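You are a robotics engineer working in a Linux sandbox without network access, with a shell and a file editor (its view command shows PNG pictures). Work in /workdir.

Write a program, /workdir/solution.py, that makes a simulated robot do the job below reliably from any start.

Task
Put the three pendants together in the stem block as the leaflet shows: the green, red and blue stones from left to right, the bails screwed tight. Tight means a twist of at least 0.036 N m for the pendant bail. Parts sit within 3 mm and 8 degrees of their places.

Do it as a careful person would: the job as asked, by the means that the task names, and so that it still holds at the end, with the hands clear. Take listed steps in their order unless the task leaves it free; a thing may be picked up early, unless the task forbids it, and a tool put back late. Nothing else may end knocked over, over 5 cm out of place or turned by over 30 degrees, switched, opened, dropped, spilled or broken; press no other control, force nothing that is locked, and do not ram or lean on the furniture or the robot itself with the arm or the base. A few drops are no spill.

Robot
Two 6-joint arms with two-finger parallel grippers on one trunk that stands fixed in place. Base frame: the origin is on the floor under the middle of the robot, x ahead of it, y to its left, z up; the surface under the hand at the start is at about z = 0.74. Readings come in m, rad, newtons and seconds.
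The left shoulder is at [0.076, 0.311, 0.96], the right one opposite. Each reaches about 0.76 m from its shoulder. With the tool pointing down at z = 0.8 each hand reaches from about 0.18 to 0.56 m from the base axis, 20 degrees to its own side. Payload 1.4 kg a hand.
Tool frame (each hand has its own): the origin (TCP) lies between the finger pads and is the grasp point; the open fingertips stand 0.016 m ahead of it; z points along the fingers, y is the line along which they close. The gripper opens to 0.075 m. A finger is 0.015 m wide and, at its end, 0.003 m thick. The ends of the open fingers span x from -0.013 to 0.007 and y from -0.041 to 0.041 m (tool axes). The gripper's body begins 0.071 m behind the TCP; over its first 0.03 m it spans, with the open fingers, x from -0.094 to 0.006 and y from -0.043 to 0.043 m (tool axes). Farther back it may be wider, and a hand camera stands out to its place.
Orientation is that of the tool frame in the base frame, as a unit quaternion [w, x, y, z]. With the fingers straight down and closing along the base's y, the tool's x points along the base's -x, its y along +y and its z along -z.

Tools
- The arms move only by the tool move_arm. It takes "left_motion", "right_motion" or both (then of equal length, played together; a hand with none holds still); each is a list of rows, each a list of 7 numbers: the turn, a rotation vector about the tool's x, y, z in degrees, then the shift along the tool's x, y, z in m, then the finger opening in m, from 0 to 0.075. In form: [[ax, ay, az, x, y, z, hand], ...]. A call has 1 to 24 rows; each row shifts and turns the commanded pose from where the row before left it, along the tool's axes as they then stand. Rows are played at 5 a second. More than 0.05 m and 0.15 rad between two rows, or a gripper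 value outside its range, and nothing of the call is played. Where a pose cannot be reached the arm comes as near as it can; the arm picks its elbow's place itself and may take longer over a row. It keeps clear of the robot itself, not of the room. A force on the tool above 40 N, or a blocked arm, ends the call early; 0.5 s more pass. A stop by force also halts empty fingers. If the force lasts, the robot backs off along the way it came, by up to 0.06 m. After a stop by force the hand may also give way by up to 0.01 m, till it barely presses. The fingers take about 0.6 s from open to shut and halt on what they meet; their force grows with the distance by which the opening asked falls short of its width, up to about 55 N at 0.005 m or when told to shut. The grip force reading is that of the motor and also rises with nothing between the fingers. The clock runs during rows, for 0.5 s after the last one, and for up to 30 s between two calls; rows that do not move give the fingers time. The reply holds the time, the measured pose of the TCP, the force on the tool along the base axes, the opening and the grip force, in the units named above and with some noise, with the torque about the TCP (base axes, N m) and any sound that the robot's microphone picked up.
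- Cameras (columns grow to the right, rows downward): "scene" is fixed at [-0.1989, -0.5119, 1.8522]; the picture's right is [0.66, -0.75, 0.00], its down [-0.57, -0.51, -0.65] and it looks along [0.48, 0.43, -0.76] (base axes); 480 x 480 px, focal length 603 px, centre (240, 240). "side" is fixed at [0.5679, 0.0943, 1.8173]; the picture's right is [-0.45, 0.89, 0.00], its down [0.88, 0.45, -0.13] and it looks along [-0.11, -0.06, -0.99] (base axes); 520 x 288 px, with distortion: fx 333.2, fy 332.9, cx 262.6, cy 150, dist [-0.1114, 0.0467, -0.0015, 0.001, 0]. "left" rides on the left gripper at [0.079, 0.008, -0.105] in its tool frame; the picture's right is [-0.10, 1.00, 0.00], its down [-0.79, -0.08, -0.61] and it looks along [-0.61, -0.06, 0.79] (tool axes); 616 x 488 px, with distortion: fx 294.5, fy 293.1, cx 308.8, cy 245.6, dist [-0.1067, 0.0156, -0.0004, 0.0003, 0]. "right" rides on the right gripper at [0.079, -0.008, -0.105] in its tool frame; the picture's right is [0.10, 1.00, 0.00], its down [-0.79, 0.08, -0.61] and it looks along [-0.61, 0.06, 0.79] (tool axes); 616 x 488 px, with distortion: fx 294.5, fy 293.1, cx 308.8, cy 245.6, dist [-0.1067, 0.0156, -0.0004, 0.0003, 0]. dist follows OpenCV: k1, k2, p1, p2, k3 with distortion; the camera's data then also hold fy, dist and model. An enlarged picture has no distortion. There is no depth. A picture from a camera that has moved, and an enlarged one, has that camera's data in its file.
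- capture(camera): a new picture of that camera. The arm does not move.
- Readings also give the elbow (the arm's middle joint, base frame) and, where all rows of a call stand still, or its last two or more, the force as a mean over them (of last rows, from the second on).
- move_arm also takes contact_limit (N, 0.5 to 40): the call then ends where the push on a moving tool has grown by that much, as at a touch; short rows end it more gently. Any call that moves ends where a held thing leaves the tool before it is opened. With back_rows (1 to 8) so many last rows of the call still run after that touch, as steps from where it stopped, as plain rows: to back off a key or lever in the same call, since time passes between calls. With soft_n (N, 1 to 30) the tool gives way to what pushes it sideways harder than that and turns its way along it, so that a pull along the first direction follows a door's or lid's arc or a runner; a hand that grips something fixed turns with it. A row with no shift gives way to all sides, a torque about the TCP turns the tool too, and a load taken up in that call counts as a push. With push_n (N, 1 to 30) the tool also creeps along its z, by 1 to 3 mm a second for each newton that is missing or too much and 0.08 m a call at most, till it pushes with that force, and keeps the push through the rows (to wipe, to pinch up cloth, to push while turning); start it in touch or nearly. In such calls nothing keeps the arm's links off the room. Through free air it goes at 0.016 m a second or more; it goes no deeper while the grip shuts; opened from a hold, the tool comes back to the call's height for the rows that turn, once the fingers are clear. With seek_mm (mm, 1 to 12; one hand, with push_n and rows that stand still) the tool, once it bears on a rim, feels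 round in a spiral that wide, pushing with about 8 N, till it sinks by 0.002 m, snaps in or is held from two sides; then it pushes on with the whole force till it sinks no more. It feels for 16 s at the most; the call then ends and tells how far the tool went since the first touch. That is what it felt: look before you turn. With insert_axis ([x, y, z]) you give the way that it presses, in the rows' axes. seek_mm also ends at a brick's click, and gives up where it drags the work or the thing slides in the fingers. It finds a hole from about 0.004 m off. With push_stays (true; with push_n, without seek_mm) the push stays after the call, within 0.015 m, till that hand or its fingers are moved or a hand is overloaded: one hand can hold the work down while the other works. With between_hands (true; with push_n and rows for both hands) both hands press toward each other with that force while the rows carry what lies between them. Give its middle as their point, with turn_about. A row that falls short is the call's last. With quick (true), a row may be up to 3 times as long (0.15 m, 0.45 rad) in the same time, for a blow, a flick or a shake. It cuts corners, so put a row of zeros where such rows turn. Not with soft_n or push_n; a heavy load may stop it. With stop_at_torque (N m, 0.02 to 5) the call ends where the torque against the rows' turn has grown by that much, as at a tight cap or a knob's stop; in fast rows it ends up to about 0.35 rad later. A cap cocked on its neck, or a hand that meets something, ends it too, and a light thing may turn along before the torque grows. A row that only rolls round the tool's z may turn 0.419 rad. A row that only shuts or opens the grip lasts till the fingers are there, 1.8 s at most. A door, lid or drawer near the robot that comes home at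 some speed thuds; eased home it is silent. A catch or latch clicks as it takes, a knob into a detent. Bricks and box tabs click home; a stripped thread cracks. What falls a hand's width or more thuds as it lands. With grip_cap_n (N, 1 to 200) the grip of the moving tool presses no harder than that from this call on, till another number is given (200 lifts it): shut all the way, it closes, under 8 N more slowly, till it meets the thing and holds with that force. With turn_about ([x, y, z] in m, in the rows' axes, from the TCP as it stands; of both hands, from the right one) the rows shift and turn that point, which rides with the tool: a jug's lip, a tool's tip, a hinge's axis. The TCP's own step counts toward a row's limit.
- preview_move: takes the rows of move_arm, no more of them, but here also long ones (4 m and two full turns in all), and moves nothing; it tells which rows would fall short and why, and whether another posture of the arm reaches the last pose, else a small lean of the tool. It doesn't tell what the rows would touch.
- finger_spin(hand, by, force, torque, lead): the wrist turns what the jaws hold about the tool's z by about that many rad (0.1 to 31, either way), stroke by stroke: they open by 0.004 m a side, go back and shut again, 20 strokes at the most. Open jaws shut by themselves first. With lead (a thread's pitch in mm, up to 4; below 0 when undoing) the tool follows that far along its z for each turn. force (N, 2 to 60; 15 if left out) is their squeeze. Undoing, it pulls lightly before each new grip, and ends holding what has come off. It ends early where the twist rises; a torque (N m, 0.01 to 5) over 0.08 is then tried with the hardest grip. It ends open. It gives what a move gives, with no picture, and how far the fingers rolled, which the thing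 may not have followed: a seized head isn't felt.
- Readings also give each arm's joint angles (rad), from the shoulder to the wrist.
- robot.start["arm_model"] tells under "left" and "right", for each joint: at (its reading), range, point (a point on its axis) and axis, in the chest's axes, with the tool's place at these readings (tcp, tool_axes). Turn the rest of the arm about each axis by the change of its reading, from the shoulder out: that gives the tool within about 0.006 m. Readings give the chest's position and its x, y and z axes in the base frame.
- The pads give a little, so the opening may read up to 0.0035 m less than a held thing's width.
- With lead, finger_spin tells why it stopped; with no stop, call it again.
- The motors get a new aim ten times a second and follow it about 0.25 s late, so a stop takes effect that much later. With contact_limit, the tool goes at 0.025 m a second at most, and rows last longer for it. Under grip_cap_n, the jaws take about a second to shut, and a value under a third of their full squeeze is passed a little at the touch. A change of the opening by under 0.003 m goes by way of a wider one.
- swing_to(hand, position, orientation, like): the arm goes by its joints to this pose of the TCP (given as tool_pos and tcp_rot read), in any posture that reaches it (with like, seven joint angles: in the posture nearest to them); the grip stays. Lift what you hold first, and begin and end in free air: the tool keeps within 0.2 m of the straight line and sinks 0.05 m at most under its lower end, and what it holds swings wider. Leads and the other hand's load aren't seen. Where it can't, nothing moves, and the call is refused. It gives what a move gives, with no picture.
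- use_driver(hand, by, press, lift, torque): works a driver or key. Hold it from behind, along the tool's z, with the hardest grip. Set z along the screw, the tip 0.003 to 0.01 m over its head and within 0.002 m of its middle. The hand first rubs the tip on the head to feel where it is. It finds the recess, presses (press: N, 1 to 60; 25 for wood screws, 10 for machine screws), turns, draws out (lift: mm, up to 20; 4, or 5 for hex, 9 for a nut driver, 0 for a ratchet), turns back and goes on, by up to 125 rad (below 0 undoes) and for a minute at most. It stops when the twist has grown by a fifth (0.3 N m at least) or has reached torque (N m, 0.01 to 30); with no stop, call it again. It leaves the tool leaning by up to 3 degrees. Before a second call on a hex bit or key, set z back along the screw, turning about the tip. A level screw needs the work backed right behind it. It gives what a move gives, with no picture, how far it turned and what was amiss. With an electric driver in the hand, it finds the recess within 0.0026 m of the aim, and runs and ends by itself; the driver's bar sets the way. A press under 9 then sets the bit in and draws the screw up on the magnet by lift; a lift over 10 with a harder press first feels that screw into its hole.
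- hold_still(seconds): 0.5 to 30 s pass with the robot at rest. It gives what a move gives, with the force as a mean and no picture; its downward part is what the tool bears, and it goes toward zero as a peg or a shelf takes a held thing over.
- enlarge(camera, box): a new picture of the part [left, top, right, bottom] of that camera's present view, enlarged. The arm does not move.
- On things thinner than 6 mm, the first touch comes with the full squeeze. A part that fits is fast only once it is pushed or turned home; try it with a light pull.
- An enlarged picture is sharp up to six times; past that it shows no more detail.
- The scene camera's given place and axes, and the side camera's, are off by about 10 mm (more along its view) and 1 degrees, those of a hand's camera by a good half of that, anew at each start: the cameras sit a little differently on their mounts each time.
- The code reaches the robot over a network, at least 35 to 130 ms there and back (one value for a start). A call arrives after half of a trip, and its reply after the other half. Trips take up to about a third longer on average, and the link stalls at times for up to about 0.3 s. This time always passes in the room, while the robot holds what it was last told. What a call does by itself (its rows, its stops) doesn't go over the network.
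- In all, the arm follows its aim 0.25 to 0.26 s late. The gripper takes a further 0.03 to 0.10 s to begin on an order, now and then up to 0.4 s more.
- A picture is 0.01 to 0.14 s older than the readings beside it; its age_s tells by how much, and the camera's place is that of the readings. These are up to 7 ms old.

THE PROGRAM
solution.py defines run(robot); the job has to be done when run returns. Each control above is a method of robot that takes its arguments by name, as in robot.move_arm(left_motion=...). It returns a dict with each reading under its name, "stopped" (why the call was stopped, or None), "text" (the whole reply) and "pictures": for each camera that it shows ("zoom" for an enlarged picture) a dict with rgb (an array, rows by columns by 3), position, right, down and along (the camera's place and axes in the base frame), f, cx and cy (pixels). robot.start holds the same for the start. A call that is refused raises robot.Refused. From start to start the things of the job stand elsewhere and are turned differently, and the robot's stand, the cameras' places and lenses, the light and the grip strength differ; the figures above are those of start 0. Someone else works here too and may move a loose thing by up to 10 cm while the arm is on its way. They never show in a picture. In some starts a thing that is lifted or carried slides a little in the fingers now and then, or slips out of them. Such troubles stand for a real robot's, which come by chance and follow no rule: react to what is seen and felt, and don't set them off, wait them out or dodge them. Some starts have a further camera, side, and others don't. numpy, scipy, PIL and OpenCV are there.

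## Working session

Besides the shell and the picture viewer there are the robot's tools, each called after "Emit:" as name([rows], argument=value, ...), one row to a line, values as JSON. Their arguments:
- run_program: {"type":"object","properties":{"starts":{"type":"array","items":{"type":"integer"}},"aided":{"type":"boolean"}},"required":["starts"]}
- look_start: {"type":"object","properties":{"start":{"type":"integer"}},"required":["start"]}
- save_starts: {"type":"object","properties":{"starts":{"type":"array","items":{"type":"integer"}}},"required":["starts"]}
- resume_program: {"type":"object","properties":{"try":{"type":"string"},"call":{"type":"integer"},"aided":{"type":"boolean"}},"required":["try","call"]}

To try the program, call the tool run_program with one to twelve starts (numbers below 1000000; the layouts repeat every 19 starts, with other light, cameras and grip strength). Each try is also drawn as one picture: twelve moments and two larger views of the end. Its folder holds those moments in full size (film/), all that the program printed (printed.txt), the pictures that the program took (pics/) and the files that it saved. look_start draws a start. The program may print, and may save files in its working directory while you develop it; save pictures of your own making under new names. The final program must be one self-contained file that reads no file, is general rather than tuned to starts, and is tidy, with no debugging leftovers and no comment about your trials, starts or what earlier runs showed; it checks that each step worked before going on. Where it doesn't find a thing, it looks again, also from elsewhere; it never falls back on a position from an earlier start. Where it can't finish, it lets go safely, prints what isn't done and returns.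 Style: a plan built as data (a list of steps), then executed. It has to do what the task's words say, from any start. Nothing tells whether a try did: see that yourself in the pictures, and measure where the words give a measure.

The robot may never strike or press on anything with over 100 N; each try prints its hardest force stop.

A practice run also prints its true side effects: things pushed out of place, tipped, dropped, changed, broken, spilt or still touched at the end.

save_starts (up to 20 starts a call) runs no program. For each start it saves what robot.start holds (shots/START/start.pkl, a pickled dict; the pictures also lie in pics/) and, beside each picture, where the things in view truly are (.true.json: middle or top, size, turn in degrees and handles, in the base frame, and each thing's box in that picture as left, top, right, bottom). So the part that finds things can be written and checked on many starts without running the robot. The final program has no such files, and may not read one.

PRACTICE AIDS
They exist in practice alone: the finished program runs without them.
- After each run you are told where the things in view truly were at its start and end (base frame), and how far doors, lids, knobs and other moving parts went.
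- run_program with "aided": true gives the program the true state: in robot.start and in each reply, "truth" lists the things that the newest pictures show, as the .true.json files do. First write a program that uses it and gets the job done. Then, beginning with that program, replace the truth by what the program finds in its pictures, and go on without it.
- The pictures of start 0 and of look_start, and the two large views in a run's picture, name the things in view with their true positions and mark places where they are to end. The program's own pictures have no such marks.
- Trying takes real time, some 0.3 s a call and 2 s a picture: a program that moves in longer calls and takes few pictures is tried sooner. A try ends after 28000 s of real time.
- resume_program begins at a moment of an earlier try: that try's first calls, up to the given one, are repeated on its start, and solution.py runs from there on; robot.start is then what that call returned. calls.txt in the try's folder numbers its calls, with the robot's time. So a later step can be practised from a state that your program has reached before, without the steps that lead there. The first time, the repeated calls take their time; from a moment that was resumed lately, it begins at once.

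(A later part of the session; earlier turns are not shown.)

```bash
cd /workdir && cat src/10_geom.py src/20_shapes.py src/30_vision.py
```

```text
import contextlib
import functools
import itertools
from dataclasses import dataclass, replace

import cv2
import numpy as np
from scipy.ndimage import gaussian_filter1d
from scipy.spatial.transform import Rotation

MM, DEG = 1e-3, np.pi / 180
X, Y, Z = np.eye(3)


class Trouble(Exception):
    """A step did not work out."""


# ---------------------------------------------------------------- poses

def rot(vector):
    return cv2.Rodrigues(np.asarray(vector, float))[0]


def rotvec(matrix):
    return Rotation.from_matrix(matrix).as_rotvec()


def pose(place=(0, 0, 0), axes=np.eye(3)):
    result = np.eye(4)
    result[:3, :3], result[:3, 3] = axes, place
    return result


def level_pose(x, y, z, yaw=0.0):
    return pose((x, y, z), rot(yaw * Z))


def inverse(frame):
    return pose(-frame[:3, 3] @ frame[:3, :3], frame[:3, :3].T)


def carry(frame, points):
    return np.asarray(points) @ frame[:3, :3].T + frame[:3, 3]


def nudged(frame, step):
    """The frame shifted by step[:3] and turned about its own origin by step[3:]."""
    return pose(frame[:3, 3] + step[:3], rot(step[3:]) @ frame[:3, :3])


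def gap(goal, frame):
    """The step that nudges the frame onto the goal."""
    return np.r_[goal[:3, 3] - frame[:3, 3], rotvec(goal[:3, :3] @ frame[:3, :3].T)]


def raised(frame, height):
    return pose(height * Z) @ frame


def yaw_of(frame):
    return np.arctan2(frame[1, 0], frame[0, 0])


def wrapped(angle, period=2 * np.pi):
    return (angle + period / 2) % period - period / 2


def norm(vectors):
    return np.linalg.norm(vectors, axis=-1)


def unit(vectors):
    return vectors / np.maximum(norm(vectors), 1e-12)[..., None]


def cross_matrix(v):
    return np.array([[0, -v[2], v[1]], [v[2], 0, -v[0]], [-v[1], v[0], 0]])


# ---------------------------------------------------------------- arm kinematics

SIDES = {"left": 1, "right": -1}
DOWN = np.diag([-1.0, 1.0, -1.0])
AXES = np.array([Z, Y, Y, Y, X, Z])
LINKS = np.array([[.02, 0, 0], [0, 0, .264], [.245, 0, .06], [0, 0, -.074], [0, 0, 0], [-.044, 0, -.1663]])
LOWEST = np.array([-2.0, -1.536, -1.05, -3.107, -1.536, -2.06])  # the elbow is kept from stretching out
HIGHEST = np.array([2.0, 2.06, 1.48, -.035, 1.536, 2.06])
MASSES = [(1, 1.47, (0, 0, .13)), (2, .98, (.12, 0, .055)), (3, .47, (0, 0, -.055)),
          (4, .4, (0, 0, 0)), (5, .9, (0, 0, -.08))]


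def arm_base(side):
    return pose((.06, .3 * SIDES[side], .96))


def chain(joints):
    """The tool's pose in the arm's base, and each joint's origin and axes."""
    place, axes, origins, turns = np.zeros(3), np.eye(3), [], []
    for axis, link, angle in zip(AXES, LINKS, joints):
        axes = axes @ rot(axis * angle)
        origins.append(place)
        turns.append(axes)
        place = place + axes @ link
    return pose(place, axes @ DOWN), np.array(origins), np.array(turns)


def solve_joints(tool):
    """The joint angles for a tool pose in the arm's base; None beyond the arm's length."""
    hand = tool[:3, :3] @ DOWN
    wrist = tool[:3, 3] - hand @ LINKS[5]
    swing = np.arctan2(wrist[1], wrist[0])
    back = rot(-swing * Z)
    hand = back @ hand
    pitch = np.arctan2(hand[0, 2], hand[2, 2])
    out, _, up = back @ wrist - rot(pitch * Y) @ LINKS[3] - LINKS[0]
    span, upper, fore = np.hypot(out, up), LINKS[1, 2], np.hypot(LINKS[2, 0], LINKS[2, 2])
    if not .05 < span < upper + fore:
        return None
    shoulder = np.arctan2(out, up) - np.arccos((upper ** 2 + span ** 2 - fore ** 2) / (2 * upper * span))
    elbow = np.arccos((span ** 2 - upper ** 2 - fore ** 2) / (2 * upper * fore)) - np.arctan2(LINKS[2, 0], LINKS[2, 2])
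    return np.array([swing, shoulder, elbow, pitch - shoulder - elbow,
                     -np.arcsin(np.clip(hand[1, 2], -1, 1)), np.arctan2(hand[1, 0], hand[1, 1])])


def gravity_torques(joints):
    _, origins, turns = chain(joints)
    axes = np.einsum("jab,jb->ja", turns, AXES)
    torques = np.zeros(6)
    for j, mass, centre in MASSES:
        levers = origins[j] + turns[j] @ centre - origins[:j + 1]
        torques[:j + 1] += 9.81 * mass * (levers[:, 0] * axes[:j + 1, 1] - levers[:, 1] * axes[:j + 1, 0])
    return torques


def hand_axes(heading, tilt=0.0, lean=0.0, roll=0.0):
    """Tool axes: fingers down, then tilted towards the heading, leant sideways and rolled."""
    return rot(heading * Z) @ rot(-tilt * Y) @ rot(lean * X) @ rot(roll * Z) @ DOWN


# ---------------------------------------------------------------- shapes (written in mm)

def box(length, width, bottom, top, x=0.0, y=0.0):
    corners = itertools.product((x - length / 2, x + length / 2), (y - width / 2, y + width / 2), (bottom, top))
    return np.array(list(corners)) * MM


def lathe(*profile, sides=40):
    """The points of a solid of revolution about z, from (radius, height) pairs."""
    angles = np.arange(sides) * 2 * np.pi / sides
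    return np.array([(r * np.cos(a), r * np.sin(a), z) for r, z in profile for a in angles]) * MM


def arc(radius, angle, count, centre=0.0):
    return [(centre + radius * np.cos(a), radius * np.sin(a)) for a in np.linspace(-angle, angle, count) * DEG]


@dataclass(frozen=True, eq=False)
class Shape:
    solids: list            # convex pieces that make up the silhouette
    upper_marks: list = ()  # flat figures seen from +z
    lower_marks: list = ()  # flat figures seen from -z
    cue: tuple = None       # how the inside differs from the outside, in tones; None for any way
    fixtures: list = ()     # further pieces that are only in the hand's way


@dataclass(frozen=True, eq=False)
class Kind:
    """A kind of part. Its frame is at its middle, with z as it points up in the pendant."""
    shape: Shape
    width: float    # across the grip
    grip: float     # where it is held, above its middle
    mouth: float    # where it first meets the pin or socket, above its middle
    seat: float     # where its middle ends up, above the table
    let_go: float   # from how far above its seat it may slide home by itself
    squeeze: float  # the grip force
    rests: tuple    # the ways in which it can lie about: (height of its middle, turn about y, turn about its own z)
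    steady: float   # from how many degrees of tilt it rights itself
    area: tuple     # the least and the most that it covers in a picture


def board(*fixtures):
    return Shape([box(220, 200, 0, 9)], [box(220, 200, 9, 9)], cue=(0, 1, -.5), fixtures=fixtures)


def dome(up):
    """A pierced dome with its hub up (1) or down (-1)."""
    outside = [lathe((r, up * z)) for r, z in ((20.6, -2.45), (18, -2.45), (4.75, 4.4))]
    inside = [lathe((r, up * z)) for r, z in ((20.6, -4.5), (18, -4.5), (4.75, 2.6))]
    profile = [(r, up * z) for r, z in ((20.6, -4.5), (20.6, -2.45), (14, 1), (10, 2.7), (4.75, 4.4))]
    return Shape([lathe(*profile)], *(outside, inside)[::up])


TABLE = 0.74
FLOORS = np.array([0, 9, 20.5]) * MM
SLOTS = (-70, 0, 70)
BOARDS = {"left": board(box(200, 30, 9, 21, y=65), *[box(10, 10, 9, 25, x, y) for x in SLOTS for y in (0, -65)]),
          "right": board(*[box(10, 10, 9, 33, x, 40) for x in SLOTS], *[box(14, 14, 9, 20, x, -45) for x in SLOTS])}
BLOCK = Shape([box(219.7, 53.7, 0, 19.9)], [box(219.7, 53.7, 19.9, 19.9)] + [box(13, 13, 19.9, 19.9, x) for x in SLOTS],
              cue=(-.2, 1, 1), fixtures=[box(86, 3, 0, 20.5, y=-27.5)])
BLOCK_TOP, PIN_TIP = 20 * MM, 59 * MM
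BAIL_OVER_DOME = 20 * MM  # from middle to middle, where the thread takes
STEM = Kind(Shape([np.r_[box(9, 9, -25, -25), box(12, 12, -23.5, -.8), box(10.4, 10.4, .5, .5)],
                   lathe((1.45, .5), (1.45, 24.2), (.8, 25))]),
            *np.array([12, -5, -25, 34, -1]) * MM, 40, ((25, 0, 0), (6, 90, 0)), 16, (40, 650))
LOWER_DOME = Kind(dome(-1), *np.array([40, 3.2, -4.5, 39, 2]) * MM, 15, ((4.5, 0, 0), (4.5, 180, 0)), 30, (300, 1600))
STONE = Kind(Shape([lathe(*arc(6.8, 65, 15))], [lathe((2, 5.4))], [lathe((2, -5.4))]),
             *np.array([13, 0, -6.2, 43, 5]) * MM, 20, ((6.3, 0, 0),), 18, (60, 260))
UPPER_DOME = Kind(dome(1), *np.array([40, -2, 2.6, 48, 2.5]) * MM, 15, LOWER_DOME.rests, 30, LOWER_DOME.area)
BAIL = Kind(Shape([lathe((5.8, -12), (6.4, -11.4), (6.4, -3.3), (3, .3)),
                   lathe(*arc(1.15, 90, 5, centre=5), sides=24)[:, [0, 2, 1]] + 6.1 * MM * Z],
                  [lathe((6.3, -3.3))], [lathe((5.8, -12)), lathe((2.7, -12))]),
            *np.array([12, -6, -12, 64.5, 1]) * MM, 20, ((12, 0, 0), (6.2, 90, 25), (6.2, 90, 90), (6.2, 90, 155)), 26, (70, 700))

OPEN = 75 * MM
FINGER = [MM * np.array([(5.5, 0, 16), (-4.9, 0, 16), (5.5, 0, 2.2), (-17.3, 0, 2.3), (-1.5, 2.9, -49.5),
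                         (-63.2, 2.95, -49.4), (5.9, 2, 16.7), (5.9, 3, 15.6), (6.1, 7.6, -11.3)]),
          MM * np.array([(6.1, 7.6, -11.3), (6.3, 23.4, -49.5), (4, 4.9, -49.5), (-50, 23.4, -49.5)])]
HEEL = MM * np.array([(-70, 0, -49.5), (-70, 24, -49.5), (-33, 0, -11.3), (-33, 7.6, -11.3)])
HAND_BODY = box(108, 136, -100, -50, x=-42)


def finger_solids(opening, pieces=FINGER):
    return [(piece + opening / 2 * Y) * (1, sign, 1) for sign in (1, -1) for piece in pieces]


def camera_mount(side):
    along, right = unit(np.array([-.6091, -.0598 * SIDES[side], .7909])), np.array([-.0977 * SIDES[side], .9952, 0])
    right = unit(right - along * (right @ along))
    return pose((.0792, .0076 * SIDES[side], -.1047), np.c_[right, np.cross(along, right), along])


def edge_points(solid, spacing):
    """Points along all the lines between a solid's corners."""
    points = np.concatenate([np.linspace(a, b, 2 + int(norm(b - a) / spacing)) for a, b in itertools.combinations(solid, 2)])
    return np.r_[solid, points[np.unique(np.round(points / spacing), axis=0, return_index=True)[1]]]


HAND_BULK = {side: np.array([HAND_BODY - 20 * MM * Z, carry(camera_mount(side), box(48, 48, -28, 2))]) for side in SIDES}


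@functools.cache
def hand_points(side, opening):
    return np.concatenate([edge_points(solid, 5 * MM) for solid in finger_solids(opening, [FINGER[0], np.r_[FINGER[1], HEEL]])]
                          + [edge_points(solid, 15 * MM) for solid in HAND_BULK[side]])

# ---------------------------------------------------------------- fitting a shape to a picture

class Cone:
    """The rays from the camera that meet a convex solid."""

    def __init__(self, points):
        rays = unit(points)
        middle = unit(rays.mean(0))
        across = unit(np.cross(middle, X if abs(middle[0]) < .8 else Y))
        flat = rays @ np.c_[across, np.cross(middle, across)] / np.maximum(rays @ middle, .02)[:, None]
        self.starts = points[cv2.convexHull((1e3 * flat).astype(np.float32), returnPoints=False)[:, 0]]
        self.ends = np.roll(self.starts, -1, 0)
        self.normals = unit(np.cross(self.ends, self.starts))
        self.distance = norm(points.mean(0))

    def covers(self, points, margin):
        return (unit(points) @ self.normals.T < margin).all(-1)

    def border(self, spacing):
        """Evenly spread points of the outline, with its outward normals in the picture."""
        marks = np.r_[0, np.cumsum(norm(unit(self.ends) - unit(self.starts)))]
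        at = np.interp(np.arange(spacing / 2, marks[-1], spacing), marks, np.arange(len(marks)))
        edge = np.minimum(at.astype(int), len(self.starts) - 1)
        points = self.starts[edge] + (at - edge)[:, None] * (self.ends - self.starts)[edge]
        return points, unit(self.normals[edge, :2])


@dataclass
class Fit:
    frame: np.ndarray        # the shape's pose in the camera frame
    information: np.ndarray  # what the picture tells about a nudge of that pose
    pull: np.ndarray         # the information times the nudge that the picture alone asks for
    support: float           # the share of the outline that lies on an edge
    surprise: float          # the distance from the expected pose, in standard deviations

    @property
    def merit(self):
        return self.support - .01 * self.surprise ** 2

    def differs(self, other):
        """Whether two outlines lie farther apart than sheen and blur account for."""
        step = gap(self.frame, other.frame)
        return step @ self.information @ step > 400


class View:
    """An undistorted picture from a hand camera, with the arm's readings at that moment."""

    def __init__(self, picture, side, reading):
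        self.side, self.reading = side, reading
        self.rgb = np.asarray(picture["rgb"], np.float32)
        self.size = np.array(self.rgb.shape[1::-1])
        self.focal, self.centre = picture["f"], np.array([picture["cx"], picture["cy"]]) - .5

    @property
    @functools.lru_cache(2)
    def tones(self):
        """Brightness and two tints, on a logarithmic scale."""
        red, green, blue = np.moveaxis(np.log(self.rgb + 12), 2, 0)
        return np.dstack([(red + green + blue) / 3, 2.5 * (red - green), 2.5 * (blue - green)])

    def project(self, points):
        return points[..., :2] / np.maximum(points[..., 2:], 1e-4) * self.focal + self.centre

    def rays(self, pixels):
        flat = (np.asarray(pixels) - self.centre) / self.focal
        return np.concatenate([flat, np.ones_like(flat[..., :1])], -1)

    def shows(self, points, border=5):
        pixels = self.project(points)
        return (points[..., 2] > .02) & ((pixels > border) & (pixels < self.size - 1 - border)).all(-1)

    @staticmethod
    def sample(image, pixels):
        return cv2.remap(image, pixels.astype(np.float32), None, cv2.INTER_LINEAR, borderMode=cv2.BORDER_REPLICATE)

    def outline(self, shape, frame, hidden, most=160):
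        """The visible points of a shape's edges in the camera frame, their normals, and which are silhouette."""
        eye = inverse(frame)[:3, 3]
        marks = [m for m in shape.upper_marks if unit(eye - m.mean(0))[2] > .15]
        marks += [m for m in shape.lower_marks if unit(eye - m.mean(0))[2] < -.15]
        solids = [Cone(carry(frame, solid)) for solid in shape.solids]
        pieces = []
        for cone in solids + [Cone(carry(frame, mark)) for mark in marks]:
            points, normals = cone.border(3 / self.focal)
            keep, outer = self.shows(points), cone in solids
            inside = np.zeros(len(points), bool)
            for other in solids:
                if other is not cone:
                    inside |= other.covers(points, -.5 / self.focal)
            keep &= ~inside if outer else inside
            pieces.append(np.c_[points, normals, np.full(len(points), outer)][keep])
        found = np.concatenate(pieces)
        found = found[~hidden(found[:, :3])]
        if len(found) > most:
            rarity = np.cumsum(np.exp(8 * found[:, 3:5] @ found[::3, 3:5].T).sum(1).clip(3000) ** -.8)
            found = found[np.unique(np.searchsorted(rarity, np.linspace(0, rarity[-1], most, endpoint=False)))]
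        return found[:, :3], found[:, 3:5], found[:, 5] > 0

    def exposure(self, shape, frame, hidden):
        """The share of a shape's edges that is not hidden."""
        points = self.outline(shape, frame, lambda points: np.zeros(len(points), bool))[0]
        return np.sum(~hidden(points)) / max(len(points), 1)

    def motion(self, points, frame):
        """How the points move in the picture with a nudge of the frame."""
        flat = np.concatenate([np.broadcast_to(np.eye(2), (len(points), 2, 2)),
                               -(points[:, :2] / points[:, 2:])[..., None]], 2) * (self.focal / points[:, 2, None, None])
        return np.concatenate([flat, np.cross((points - frame[:3, 3])[:, None], flat)], 2)

    def nearest_edges(self, pixels, normals, reach):
        """For each pixel, the way along its normal to the best edge, and whether there is one."""
        ways = np.arange(-np.ceil(reach) - 3, np.ceil(reach) + 3.1, .5)
        lines = pixels[:, None] + ways[:, None] * normals[:, None]
        along = (normals[:, ::-1] * (1, -1))[:, None]
        colours = sum(self.sample(self.rgb, lines + k * along) for k in (-2, -1, 0, 1, 2)) / 5
        slope = 2 * norm(gaussian_filter1d(colours, 1.6, axis=1, order=1))
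        before, here, after = slope[:, 5:-7], slope[:, 6:-6], slope[:, 7:-5]
        peaks = (here >= before) & (here > after) & (here > 2 + .02 * colours[:, 6:-6].mean(2))
        best = np.arange(len(pixels)), (peaks * np.sqrt(here) * np.exp(-(ways[6:-6] / reach) ** 2)).argmax(1)
        fine = .25 * (before - after)[best] / np.minimum((before - 2 * here + after)[best], -1e-6)
        return ways[6:-6][best[1]] + np.clip(fine, -.25, .25), peaks[best]

    def contrast(self, shape, pixels, normals, outer, width):
        """How well each of several outlines, given by their pixels, parts unlike tones."""
        tones = cv2.GaussianBlur(self.tones, None, max(.8, width / 2))
        step = self.sample(tones, pixels - width * normals) - self.sample(tones, pixels + width * normals)
        change = norm(step)
        if shape.cue is not None:
            change = np.where(outer, step @ unit(np.array(shape.cue)), change * (width < 2.5) / 2)
        return (change / (np.abs(change) + .25)).mean(-1)

    def search(self, shape, frame, root, hidden, count=900):
        """The best pose among those that the belief allows, by a cloud of guesses that narrows."""
        random = np.random.default_rng(0)
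        guesses = 1.4 * random.standard_normal((count, 6))
        best, width = np.zeros(6), None
        for _ in range(9):
            at = nudged(frame, root @ best)
            points, normals, outer = self.outline(shape, at, hidden, 90)
            if len(points) < 8:
                break
            motion = self.motion(points, at) @ root
            across = np.einsum("pi,pij->pj", normals, motion)
            width = max(1.2, min(12.0, np.sqrt((across ** 2).sum(1).mean()) / 2.5) if width is None else width / 1.6)
            pixels = self.project(points) + ((guesses - best) @ motion.reshape(-1, 6).T).reshape(count, -1, 2)
            merit = self.contrast(shape, pixels, normals, outer, width) - .002 * norm(guesses) ** 2
            leaders = guesses[np.argsort(-merit)[:count // 30]]
            settled = width == 1.2 and np.abs(across @ (leaders[0] - best)).mean() < 1
            best = leaders[0]
            if settled:
                break
            spread = np.linalg.cholesky(np.linalg.inv(2 * np.eye(6) + 3 * across.T @ across / len(points) / width ** 2))
            guesses = np.repeat(leaders, 30, 0) + random.standard_normal((count, 6)) @ spread.T
            guesses[::30] = leaders
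        return best

    def fit(self, shape, frame, covariance, hidden):
        """Fit a shape that is expected at a pose with some covariance; None if too little of it is in view."""
        values, vectors = np.linalg.eigh(covariance)
        root = vectors * np.sqrt(np.maximum(values, 1e-14))
        fits = []
        for sought in (shape, None, *[replace(shape, cue=None)] * (shape.cue is not None)):
            guess = self.search(sought, frame, root, hidden) if sought else np.zeros(6)
            fits += filter(None, [self.refine(shape, frame, root, guess, hidden)])
            if fits and fits[-1].merit > .88:
                break
        return max(fits, key=lambda fit: fit.merit, default=None)

    def refine(self, shape, frame, root, guess, hidden):
        """Draw a guess onto the nearest edges."""
        for reach in (3.5, 2.5, 2.0):
            at = nudged(frame, root @ guess)
            points, normals, outer = self.outline(shape, at, hidden)
            if len(points) < 12:
                return None
            scatter = np.hypot(.35, .08 * MM * self.focal / points[:, 2])
            ways, found = self.nearest_edges(self.project(points), normals, reach * max(1, 1.5 * scatter.mean()))
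            across = np.einsum("pi,pij->pj", normals, self.motion(points, at))
            slopes, change = across @ root, np.zeros(6)
            for softness in (4, 3, 2, 1.5, 1.5):
                misses = (ways - slopes @ change) / scatter
                trust = found / (1 + (misses / softness) ** 2) ** 2 / scatter ** 2 * min(1, 40 / len(points))
                weights = np.diag(trust)
                for swell in (2.5 * scatter * outer, 2.5 * scatter * ~outer):  # blur and sheen widen or narrow whole outlines
                    weights -= np.outer(trust * swell, trust * swell) / (1 + trust @ swell ** 2)
                change = np.linalg.solve(np.eye(6) + slopes.T @ weights @ slopes, slopes.T @ weights @ ways - guess)
            guess = guess + change
        misses = ways - slopes @ change
        in_shadow = np.abs(carry(inverse(at), points)[:, 2]) < .01 * MM  # where a slab meets the table
        return Fit(nudged(frame, root @ guess), across.T @ weights @ across, across.T @ weights @ misses,
                   np.average(found & (np.abs(misses) < 2.5 * scatter), weights=1 - .75 * in_shadow), norm(guess))
```

```bash
cd /workdir && cat src/40_belief.py src/50_scene.py
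```

```text
# ---------------------------------------------------------------- what is where

@dataclass
class Reading:
    """An arm as its motors tell it."""
    joints: np.ndarray
    sense: np.ndarray  # which way each joint has just turned, from -1 to 1
    opening: float

    def gains(self):
        """How offsets, sag, backlash, slack and drift add to the read angles."""
        return np.hstack([np.eye(6), np.diag(gravity_torques(self.joints)), np.diag(self.sense), np.eye(6), np.eye(6)])


def spread(shift, turn):
    """Standard deviations of a pose, from mm and degrees (one value, or one for each axis)."""
    return np.r_[np.broadcast_to(shift, 3) * MM, np.broadcast_to(turn, 3) * DEG]


SLACK = np.array([1.6, .8, 1.0, 1.3, 1.5, 2.0, 1.5, 2, 2, 3, 3, 3]) * 1e-3
JOINT_ERRORS = np.r_[np.zeros(6), 0, .0007, .0005, .005, .011, 0, -.002, -.0008, 0, 0, -.001, 0, np.zeros(12)]
JOINT_SPREAD = np.r_[.012, .02, .02, .07, .05, .05, 0, .001, .002, .005, .006, .01, np.full(6, .0007), SLACK]


class Belief:
    """A Kalman filter over the arms' joint errors and over poses that hang from one another."""

    def __init__(self):
        self.values, self.parents, self.slots, self.readings = {}, {}, {}, {}
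        self.covariance = np.zeros((0, 0))

    def put(self, name, value, deviations, parent=None):
        """Set an entry anew, forgetting what was known of it."""
        if name not in self.slots:
            size = len(self.covariance)
            self.slots[name] = np.arange(size, size + len(deviations))
            self.covariance = np.pad(self.covariance, (0, len(deviations)))
        self.values[name], self.parents[name] = value, parent
        self.covariance[self.slots[name]] = self.covariance[:, self.slots[name]] = 0
        self.loosen(name, deviations)

    def loosen(self, name, deviations):
        self.covariance[self.slots[name], self.slots[name]] += deviations ** 2

    @contextlib.contextmanager
    def supposing(self):
        """Whatever is put or taken in within this context is undone afterwards."""
        kept = {key: value.copy() for key, value in vars(self).items()}
        try:
            yield
        finally:
            vars(self).update(kept)

    def read(self, side, reading):
        """Take an arm's new reading; slack changes with any move of a joint, drift with the arm's posture."""
        if reading is self.readings.get(side):
            return
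        name = side, "joints"
        turned = reading.joints - self.readings.get(side, reading).joints
        kept = np.exp(-np.r_[np.abs(turned) / .02, np.full(6, norm(turned) / 1.5)] - .005)
        slack = self.slots[name][-12:]
        self.values[name] = self.values[name] * np.r_[np.ones(18), kept]
        self.covariance[slack] *= kept[:, None]
        self.covariance[:, slack] *= kept
        self.covariance[slack, slack] += (1 - kept ** 2) * SLACK ** 2
        self.readings[side] = reading

    def trace(self, name):
        """An entry's pose in the world, and the twist of that pose for each unknown."""
        if name is None:
            return np.eye(4), np.zeros((6, len(self.covariance)))
        frame, twists = self.trace(self.parents[name])
        value = self.values[name]
        if value.ndim == 1:
            reading = self.readings[name[0]]
            gains = reading.gains()
            tool, origins, turns = chain(reading.joints + gains @ value)
            axes = np.einsum("jab,jb->ja", turns, AXES) @ frame[:3, :3].T
            twists[:, self.slots[name]] = np.c_[np.cross(carry(frame, origins), axes), axes].T @ gains
            return frame @ tool, twists
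        axes, frame = frame[:3, :3], frame @ value
        twists[:, self.slots[name]] = np.block([[axes, cross_matrix(frame[:3, 3]) @ axes], [np.zeros((3, 3)), axes]])
        return frame, twists

    def frame(self, name):
        return self.trace(name)[0]

    def relative(self, name, viewer):
        """An entry's pose in the viewer's frame, and the nudge of that pose for each unknown."""
        (frame, twists), (eye, eye_twists) = self.trace(name), self.trace(viewer)
        shift, turn = np.split(twists - eye_twists, 2)
        return inverse(eye) @ frame, np.r_[eye[:3, :3].T @ (shift - cross_matrix(frame[:3, 3]) @ turn), eye[:3, :3].T @ turn]

    def expect(self, name, viewer):
        frame, slopes = self.relative(name, viewer)
        return frame, slopes @ self.covariance @ slopes.T

    def absorb(self, name, viewer, fit, weight=1.0):
        """Take in a fitted pose."""
        information, pull = weight * fit.information, weight * fit.pull
        start, change = dict(self.values), np.zeros(len(self.covariance))
        for _ in range(3):
            frame, slopes = self.relative(name, viewer)
            shared = self.covariance @ slopes.T
            gain = shared @ np.linalg.inv(np.eye(6) + information @ slopes @ shared)
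            change = gain @ (information @ (gap(fit.frame, frame) + slopes @ change) + pull)
            for key, value in start.items():
                step = change[self.slots[key]]
                self.values[key] = value + step if value.ndim == 1 else nudged(value, step)
        self.covariance = self.covariance - gain @ information @ shared.T
        self.covariance = (self.covariance + self.covariance.T) / 2

GRID_STEP = 2 * MM
GRID = np.stack(np.meshgrid(np.arange(.17, .8, GRID_STEP), np.arange(-.62, .62, GRID_STEP), indexing="ij"), -1)
WOOD_TINT, GREY_TINT = np.array([.7, -.47]), np.array([.2, .33])
SLABS = {**{f"{side} board": (BOARDS[side], WOOD_TINT, GRID[..., 1] * sign > .05) for side, sign in SIDES.items()},
         "block": (BLOCK, GREY_TINT, True)}
STONE_TINTS = {"green": np.array([-1.3, -.45]), "red": np.array([2.2, -.25]), "blue": np.array([-.1, 1.7])}
FACETS = unit(np.array([way for way in itertools.product((-1, 0, 1), (-1, 0, 1), (0, 1)) if any(way)]))


def behind_box(eye, points, solid):
    """Whether the lines from the eye to the points run into a box."""
    ends = (np.array([solid.min(0), solid.max(0)])[:, None] - eye) / (points - eye + 1e-12)
    return np.maximum(ends.min(0).max(-1), 0) < np.minimum(ends.max(0).min(-1), 1.002)


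class Scene(Belief):
    """The belief about the arms and the things, and how pictures bear on it."""

    def __init__(self):
        super().__init__()
        self.shapes, self.table_tints = {}, {}
        self.doubt_arms()

    def doubt_arms(self):
        """Give the arms' errors their full uncertainty, keeping the present estimates."""
        for side in SIDES:
            parent = None
            for link, value, deviations in (("base", arm_base(side), spread((14, 8, 4), (.4, 1, .1))),
                                            ("joints", JOINT_ERRORS, JOINT_SPREAD),
                                            ("tool", np.eye(4), spread(.5, .15)),
                                            ("camera", camera_mount(side), spread(6, .45))):
                self.put((side, link), self.values.get((side, link), value), deviations, parent)
                parent = side, link

    def add(self, name, shape, frame, deviations, parent=None):
        self.shapes[name] = shape
        self.put(name, frame, deviations, parent)

    def hang(self, name, parent, deviations, frame=None):
        """Let a thing ride with another one from now on."""
        frame = self.frame(name) if frame is None else frame
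        self.put(name, inverse(self.frame(parent)) @ frame, deviations, parent)

    def forget(self, name):
        """Take a thing out of the scene; its last pose is kept."""
        self.shapes.pop(name, None)
        self.hang(name, None, np.zeros(6))

    def slabs(self):
        return [name for name in self.shapes if name in SLABS]

    def points(self, name):
        return carry(self.frame(name), np.concatenate(self.shapes[name].solids))

    def floor(self, place):
        """The height of the surface under a place."""
        tops = [0]
        for name in self.slabs():
            spot = carry(inverse(self.frame(name)), place)[:2]
            for solid in (*self.shapes[name].solids, *self.shapes[name].fixtures):
                low, high = solid[:, :2].min(0), solid[:, :2].max(0)
                if ((low < spot) & (spot < high) & (high - low > .02)).all():
                    tops.append(solid[:, 2].max())
        return TABLE + max(tops)

    def room(self, *ignored):
        """A measure of how near some points come to the table and the things on it."""
        walls = []
        for name, shape in self.shapes.items():
            if name not in ignored:
                frame = self.frame(name)
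                normals = FACETS @ rot(yaw_of(frame) * Z).T
                walls += [np.c_[normals, (carry(frame, solid) @ normals.T).max(0)] for solid in (*shape.solids, *shape.fixtures)]
        normals, offsets = np.split(np.array(walls), [3], -1)

        def clearance(points):
            low = points[points[:, 2] < TABLE + .1]
            return (normals @ low.T - offsets).max(1).min(initial=points[:, 2].min() - TABLE)
        return clearance

    def camera(self, view):
        """Go to the moment of a view; gives the name of its camera."""
        self.read(view.side, view.reading)
        return view.side, "camera"

    def hider(self, view, others=(), own=None):
        """A test for points in the camera frame that lie behind the hand, the other things or a thing's own fixtures."""
        world = inverse(self.frame(self.camera(view)))
        tool = inverse(self.values[view.side, "camera"])
        hand = [Cone(carry(tool, solid)) for solid in finger_solids(view.reading.opening) + [HAND_BODY]]
        things, boxes = [], []
        for name in others:
            frame, shape = world @ self.frame(name), self.shapes[name]
            solids = shape.solids if name != own else ()
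            if shape.fixtures:
                boxes += [(inverse(frame), solid) for solid in (*solids, *shape.fixtures)]
            elif view.shows(frame[:3, 3], -200):
                things += [Cone(carry(frame, solid)) for solid in solids]

        def hidden(points):
            covered = np.any([cone.covers(points, .004 + 2 / view.focal) for cone in hand], 0)
            for cone in things:
                covered |= cone.covers(points, 2 / view.focal) & (norm(points) > cone.distance)
            for back, solid in boxes:
                covered |= behind_box(back[:3, 3], carry(back, points), solid)
            return covered
        return hidden

    def exposure(self, view, name):
        """The share of a thing that a view should show."""
        frame = self.relative(name, self.camera(view))[0]
        return view.exposure(self.shapes[name], frame, self.hider(view, self.shapes, name)) * view.shows(frame[:3, 3])

    def match(self, view, name):
        """Fit a thing in a view; None if too little of it shows."""
        return view.fit(self.shapes[name], *self.expect(name, self.camera(view)), self.hider(view, self.shapes, name))

    def see(self, view, name, play=None):
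        """Fit a thing, which may have moved by some play, and take the result in. Gives its merit; zero if it is not there."""
        fit = self.match(view, name)
        for scale, enough in ((1, .8), (3, .6)):
            if play is not None and fit and fit.merit < enough:
                with self.supposing():
                    self.loosen(name, scale * play)
                    moved = self.match(view, name)
                if moved and moved.merit > max(.65, fit.merit + .15):
                    self.loosen(name, scale * play * moved.differs(fit))
                    fit = moved
        if fit is None or fit.merit < .5:
            return 0
        self.absorb(name, self.camera(view), fit, 1 if name in SLABS else .1)
        return fit.merit

    def see_fingers(self, view):
        """Find how the camera sits on the hand from the fingers' outline."""
        names = (view.side, "tool"), self.camera(view)
        frame, covariance = self.expect(*names)
        fit = view.fit(Shape(finger_solids(view.reading.opening), cue=(-1, .5, .5)), frame, covariance,
                       lambda points: carry(inverse(frame), points)[:, 2] < -.035)
        if fit is None or fit.support < .65:
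            return False
        self.absorb(*names, fit)
        return True

    def top_view(self, view, height):
        """A view's tones on the grid at some height, relative to the table's, and where it shows the grid."""
        eye = self.frame(self.camera(view))
        points = carry(inverse(eye), np.dstack([GRID, np.full(GRID.shape[:2], height)]))
        shown = view.shows(points) & (norm(points) < 2 * (eye[2, 3] - height))
        shown[shown] = ~self.hider(view)(points[shown])
        tones = view.sample(cv2.GaussianBlur(view.tones, None, 1), view.project(points))
        seen = tones[shown]
        table = np.median(seen[seen[:, 1] < np.percentile(seen[:, 1], 15) + .15], 0)
        self.table_tints.setdefault(view.side, table[1:])
        return tones - table, shown

    def find_slab(self, views, name):
        """Enter a board or the block where the views show a rectangle of its size and tint."""
        shape, tint, allowed = SLABS[name]
        votes, counts = np.zeros((2, *GRID.shape[:2]), np.float32)
        for view in views:
            tones, shown = self.top_view(view, TABLE + .01)
            votes += shown * np.where((norm(tones[..., 1:] - tint) < .5 * norm(tint)) & (tones[..., 0] < .9), 1, -1)
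            counts += shown
        best = -np.inf, None
        window = GRID[:161, :161] - GRID[80, 80]
        for yaw in (np.arange(-180, 0, 5) if shape is BLOCK else np.arange(-125, -54, 5)) * DEG:
            beyond = (np.abs(window @ rot(yaw * Z)[:2, :2]) - shape.solids[0].max(0)[:2]).max(-1)
            inner, outer = beyond < .001, (beyond > .006) & (beyond < .026)
            match = cv2.filter2D(votes / np.maximum(counts, 1), -1, inner / inner.sum() - .5 * outer / outer.sum(),
                                 borderType=cv2.BORDER_CONSTANT) * allowed
            if match.max() > best[0]:
                best = match.max(), level_pose(*GRID.reshape(-1, 2)[match.argmax()], TABLE, yaw)
        reverse = name in self.shapes and self.frame(name)[:3, 0] @ best[1][:3, 0] < 0
        self.add(name, shape, best[1] @ level_pose(0, 0, 0, np.pi * reverse), spread((25, 25, 0), (0, 0, 8)))

    def confirm(self, views, name):
        """Whether some views show a board or the block about where it is thought to be; the clearest are taken in first."""
        def worth(view):
            fit = self.match(view, name)
            return fit.merit * view.shows(carry(fit.frame, self.shapes[name].solids[0])).mean() if fit else 0
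        ranking = sorted(((worth(view), view) for view in views), key=lambda pair: -pair[0])
        return ranking[1][0] > .7 and sum(self.see(view, name) for _, view in ranking) > 3

    def blobs(self, view):
        """Unknown things in a view that are neither table nor wood: (colour or "metal", place, area)."""
        eye = self.frame(self.camera(view))
        pixels = np.stack(np.meshgrid(*[np.arange(0, n, 2.0) for n in view.size]), -1)
        rays = view.rays(pixels)
        falls = -rays @ eye[2, :3]
        points = rays * ((eye[2, 3] - TABLE - .01) / np.maximum(falls, 1e-3))[..., None]
        places = carry(eye, points)
        shown = (falls > .45 * norm(rays)) & ((places[..., :2] > GRID[0, 0]) & (places[..., :2] < GRID[-1, -1])).all(-1)
        tones = cv2.GaussianBlur(view.tones, None, max(.8, .6 * MM * view.focal / (eye[2, 3] - TABLE)))[::2, ::2]
        known = [name for name, shape in self.shapes.items() if shape not in BOARDS.values()]
        shown[shown] = ~self.hider(view, known)(2 * points[shown])
        tints = tones[..., 1:] - self.table_tints[view.side]
        off_ground = tints - np.clip(tints @ WOOD_TINT / (WOOD_TINT @ WOOD_TINT), 0, 1.4)[..., None] * WOOD_TINT
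        masks = {colour: (norm(tints - tint) < .6 * norm(tint)) | ((unit(tints) @ unit(tint) > .93) & (norm(tints) > norm(tint)))
                 for colour, tint in STONE_TINTS.items()}
        masks = {colour: mask & (norm(off_ground) > .45) for colour, mask in masks.items()}
        stones = cv2.dilate(np.any(list(masks.values()), 0).astype(np.uint8), np.ones((7, 7))) > 0
        masks["metal"] = (off_ground @ unit(GREY_TINT) > .17) & ~stones
        areas = (2 * points[..., 2] / view.focal) ** 2 / norm(rays)
        found = []
        for label, mask in masks.items():
            count, numbers = cv2.connectedComponents(cv2.dilate((mask & shown).astype(np.uint8), np.ones((3, 3))))
            for number in range(1, count):
                blob = (numbers == number) & mask & shown
                if 25 * MM ** 2 < areas[blob].sum() < 1600 * MM ** 2:
                    found.append((label, places[blob].mean(0), areas[blob].sum()))
        return found

    def resting_poses(self, view, kind, spot):
        """The poses in which a part may lie on the line of sight to a spot, each with its deviations."""
        eye = self.frame(self.camera(view))[:3, 3]
        for floor, (height, tip, roll) in itertools.product(TABLE + FLOORS, kind.rests):
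            middle = eye + (spot - eye) * (floor + height * MM - eye[2]) / (spot[2] - eye[2])
            if any(abs(self.floor(middle + 6 * MM * way) - floor) < 2 * MM for way in (X, -X, Y, -Y)):
                for yaw in range(0, 360, 30) if tip == 90 else range(0, 180, 30) if kind in (STEM, BAIL) else [0]:
                    yield (pose(middle, rot(yaw * DEG * Z) @ rot(tip * DEG * Y) @ rot(roll * DEG * Z)),
                           spread((4, 4, .5), 12 if tip == 90 else (.5, .5, 12)))

    def bore_axes(self, views, name):
        """Axes with z along a stone's bore, from the dark spot on it."""
        ring, place = lathe((1, 0), sides=12) / MM, self.frame(name)[:3, 3]
        probes = np.r_[1.2 * ring + 5.4 * Z, 3.3 * ring + 5.8 * Z] * MM
        turns = np.array([rot(np.array([x, y, 0]) * DEG) for x in range(-100, 101, 4) for y in range(-100, 101, 4) if np.hypot(x, y) < 102])
        darkness = np.zeros(len(turns))
        for view, end in itertools.product(views, (1, -1)):
            eye = self.frame(self.camera(view))
            points = carry(inverse(eye), place + end * probes @ turns.transpose(0, 2, 1))
            light = np.log(view.sample(cv2.GaussianBlur(view.rgb.max(-1), None, 1), view.project(points)) + 5)
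            step = np.clip(np.percentile(light[:, 12:] - light[:, :12], 25, axis=1), -.1, .4)
            shown = ~self.hider(view, self.shapes, name)(points.mean(1))
            darkness += step * shown * np.clip(4 * end * turns[:, :, 2] @ unit(eye[:3, 3] - place) - 1, 0, 1)
        best = turns[darkness.argmax()]
        return best if best[2, 2] < np.cos(15 * DEG) else np.eye(3)

    def discover(self, views, name, kind, seeds):
        """Enter a part in the likeliest of some poses, if the views bear one of them out."""
        def enter(seed, views):
            self.add(name, kind.shape, *seed)
            return np.mean([self.see(view, name) for view in views if self.exposure(view, name) > .5] or 0)

        def merit(seed, views):
            with self.supposing():
                return enter(seed, views)
        seeds = sorted(seeds, key=lambda seed: -merit(seed, views[:1]))[:5]
        best, seed = max(((merit(seed, views), seed) for seed in seeds), key=lambda pair: pair[0], default=(0, None))
        if best < .55:
            return False
        enter(seed, views)
        if kind is STONE:
            axes = self.bore_axes(views, name)
            enter((pose(self.frame(name)[:3, 3], axes), spread((1, 1, .5), .5 if axes[2, 2] == 1 else 5)), views)
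        return True

    def plate_vote(self, view):
        """Positive if a view shows the block's plate at its front or a bare back; negative for the reverse."""
        block = self.expect("block", self.camera(view))[0]
        hidden, vote = self.hider(view, self.shapes.keys() - {"block"}), 0
        for sign in (1, -1):
            face = np.array([(x, -27.5 * sign, 10) for x in range(-30, 31, 5)]) * MM
            points = carry(block, face)
            points = points[view.shows(points) & ~hidden(points)]
            if len(points) > 5 and -sign * unit(inverse(block)[:3, 3] - face.mean(0))[1] > .25:
                vote += sign * (2 * np.mean(view.sample(view.tones, view.project(points)[None])[..., 2] < -.9) - 1)
        return vote
```

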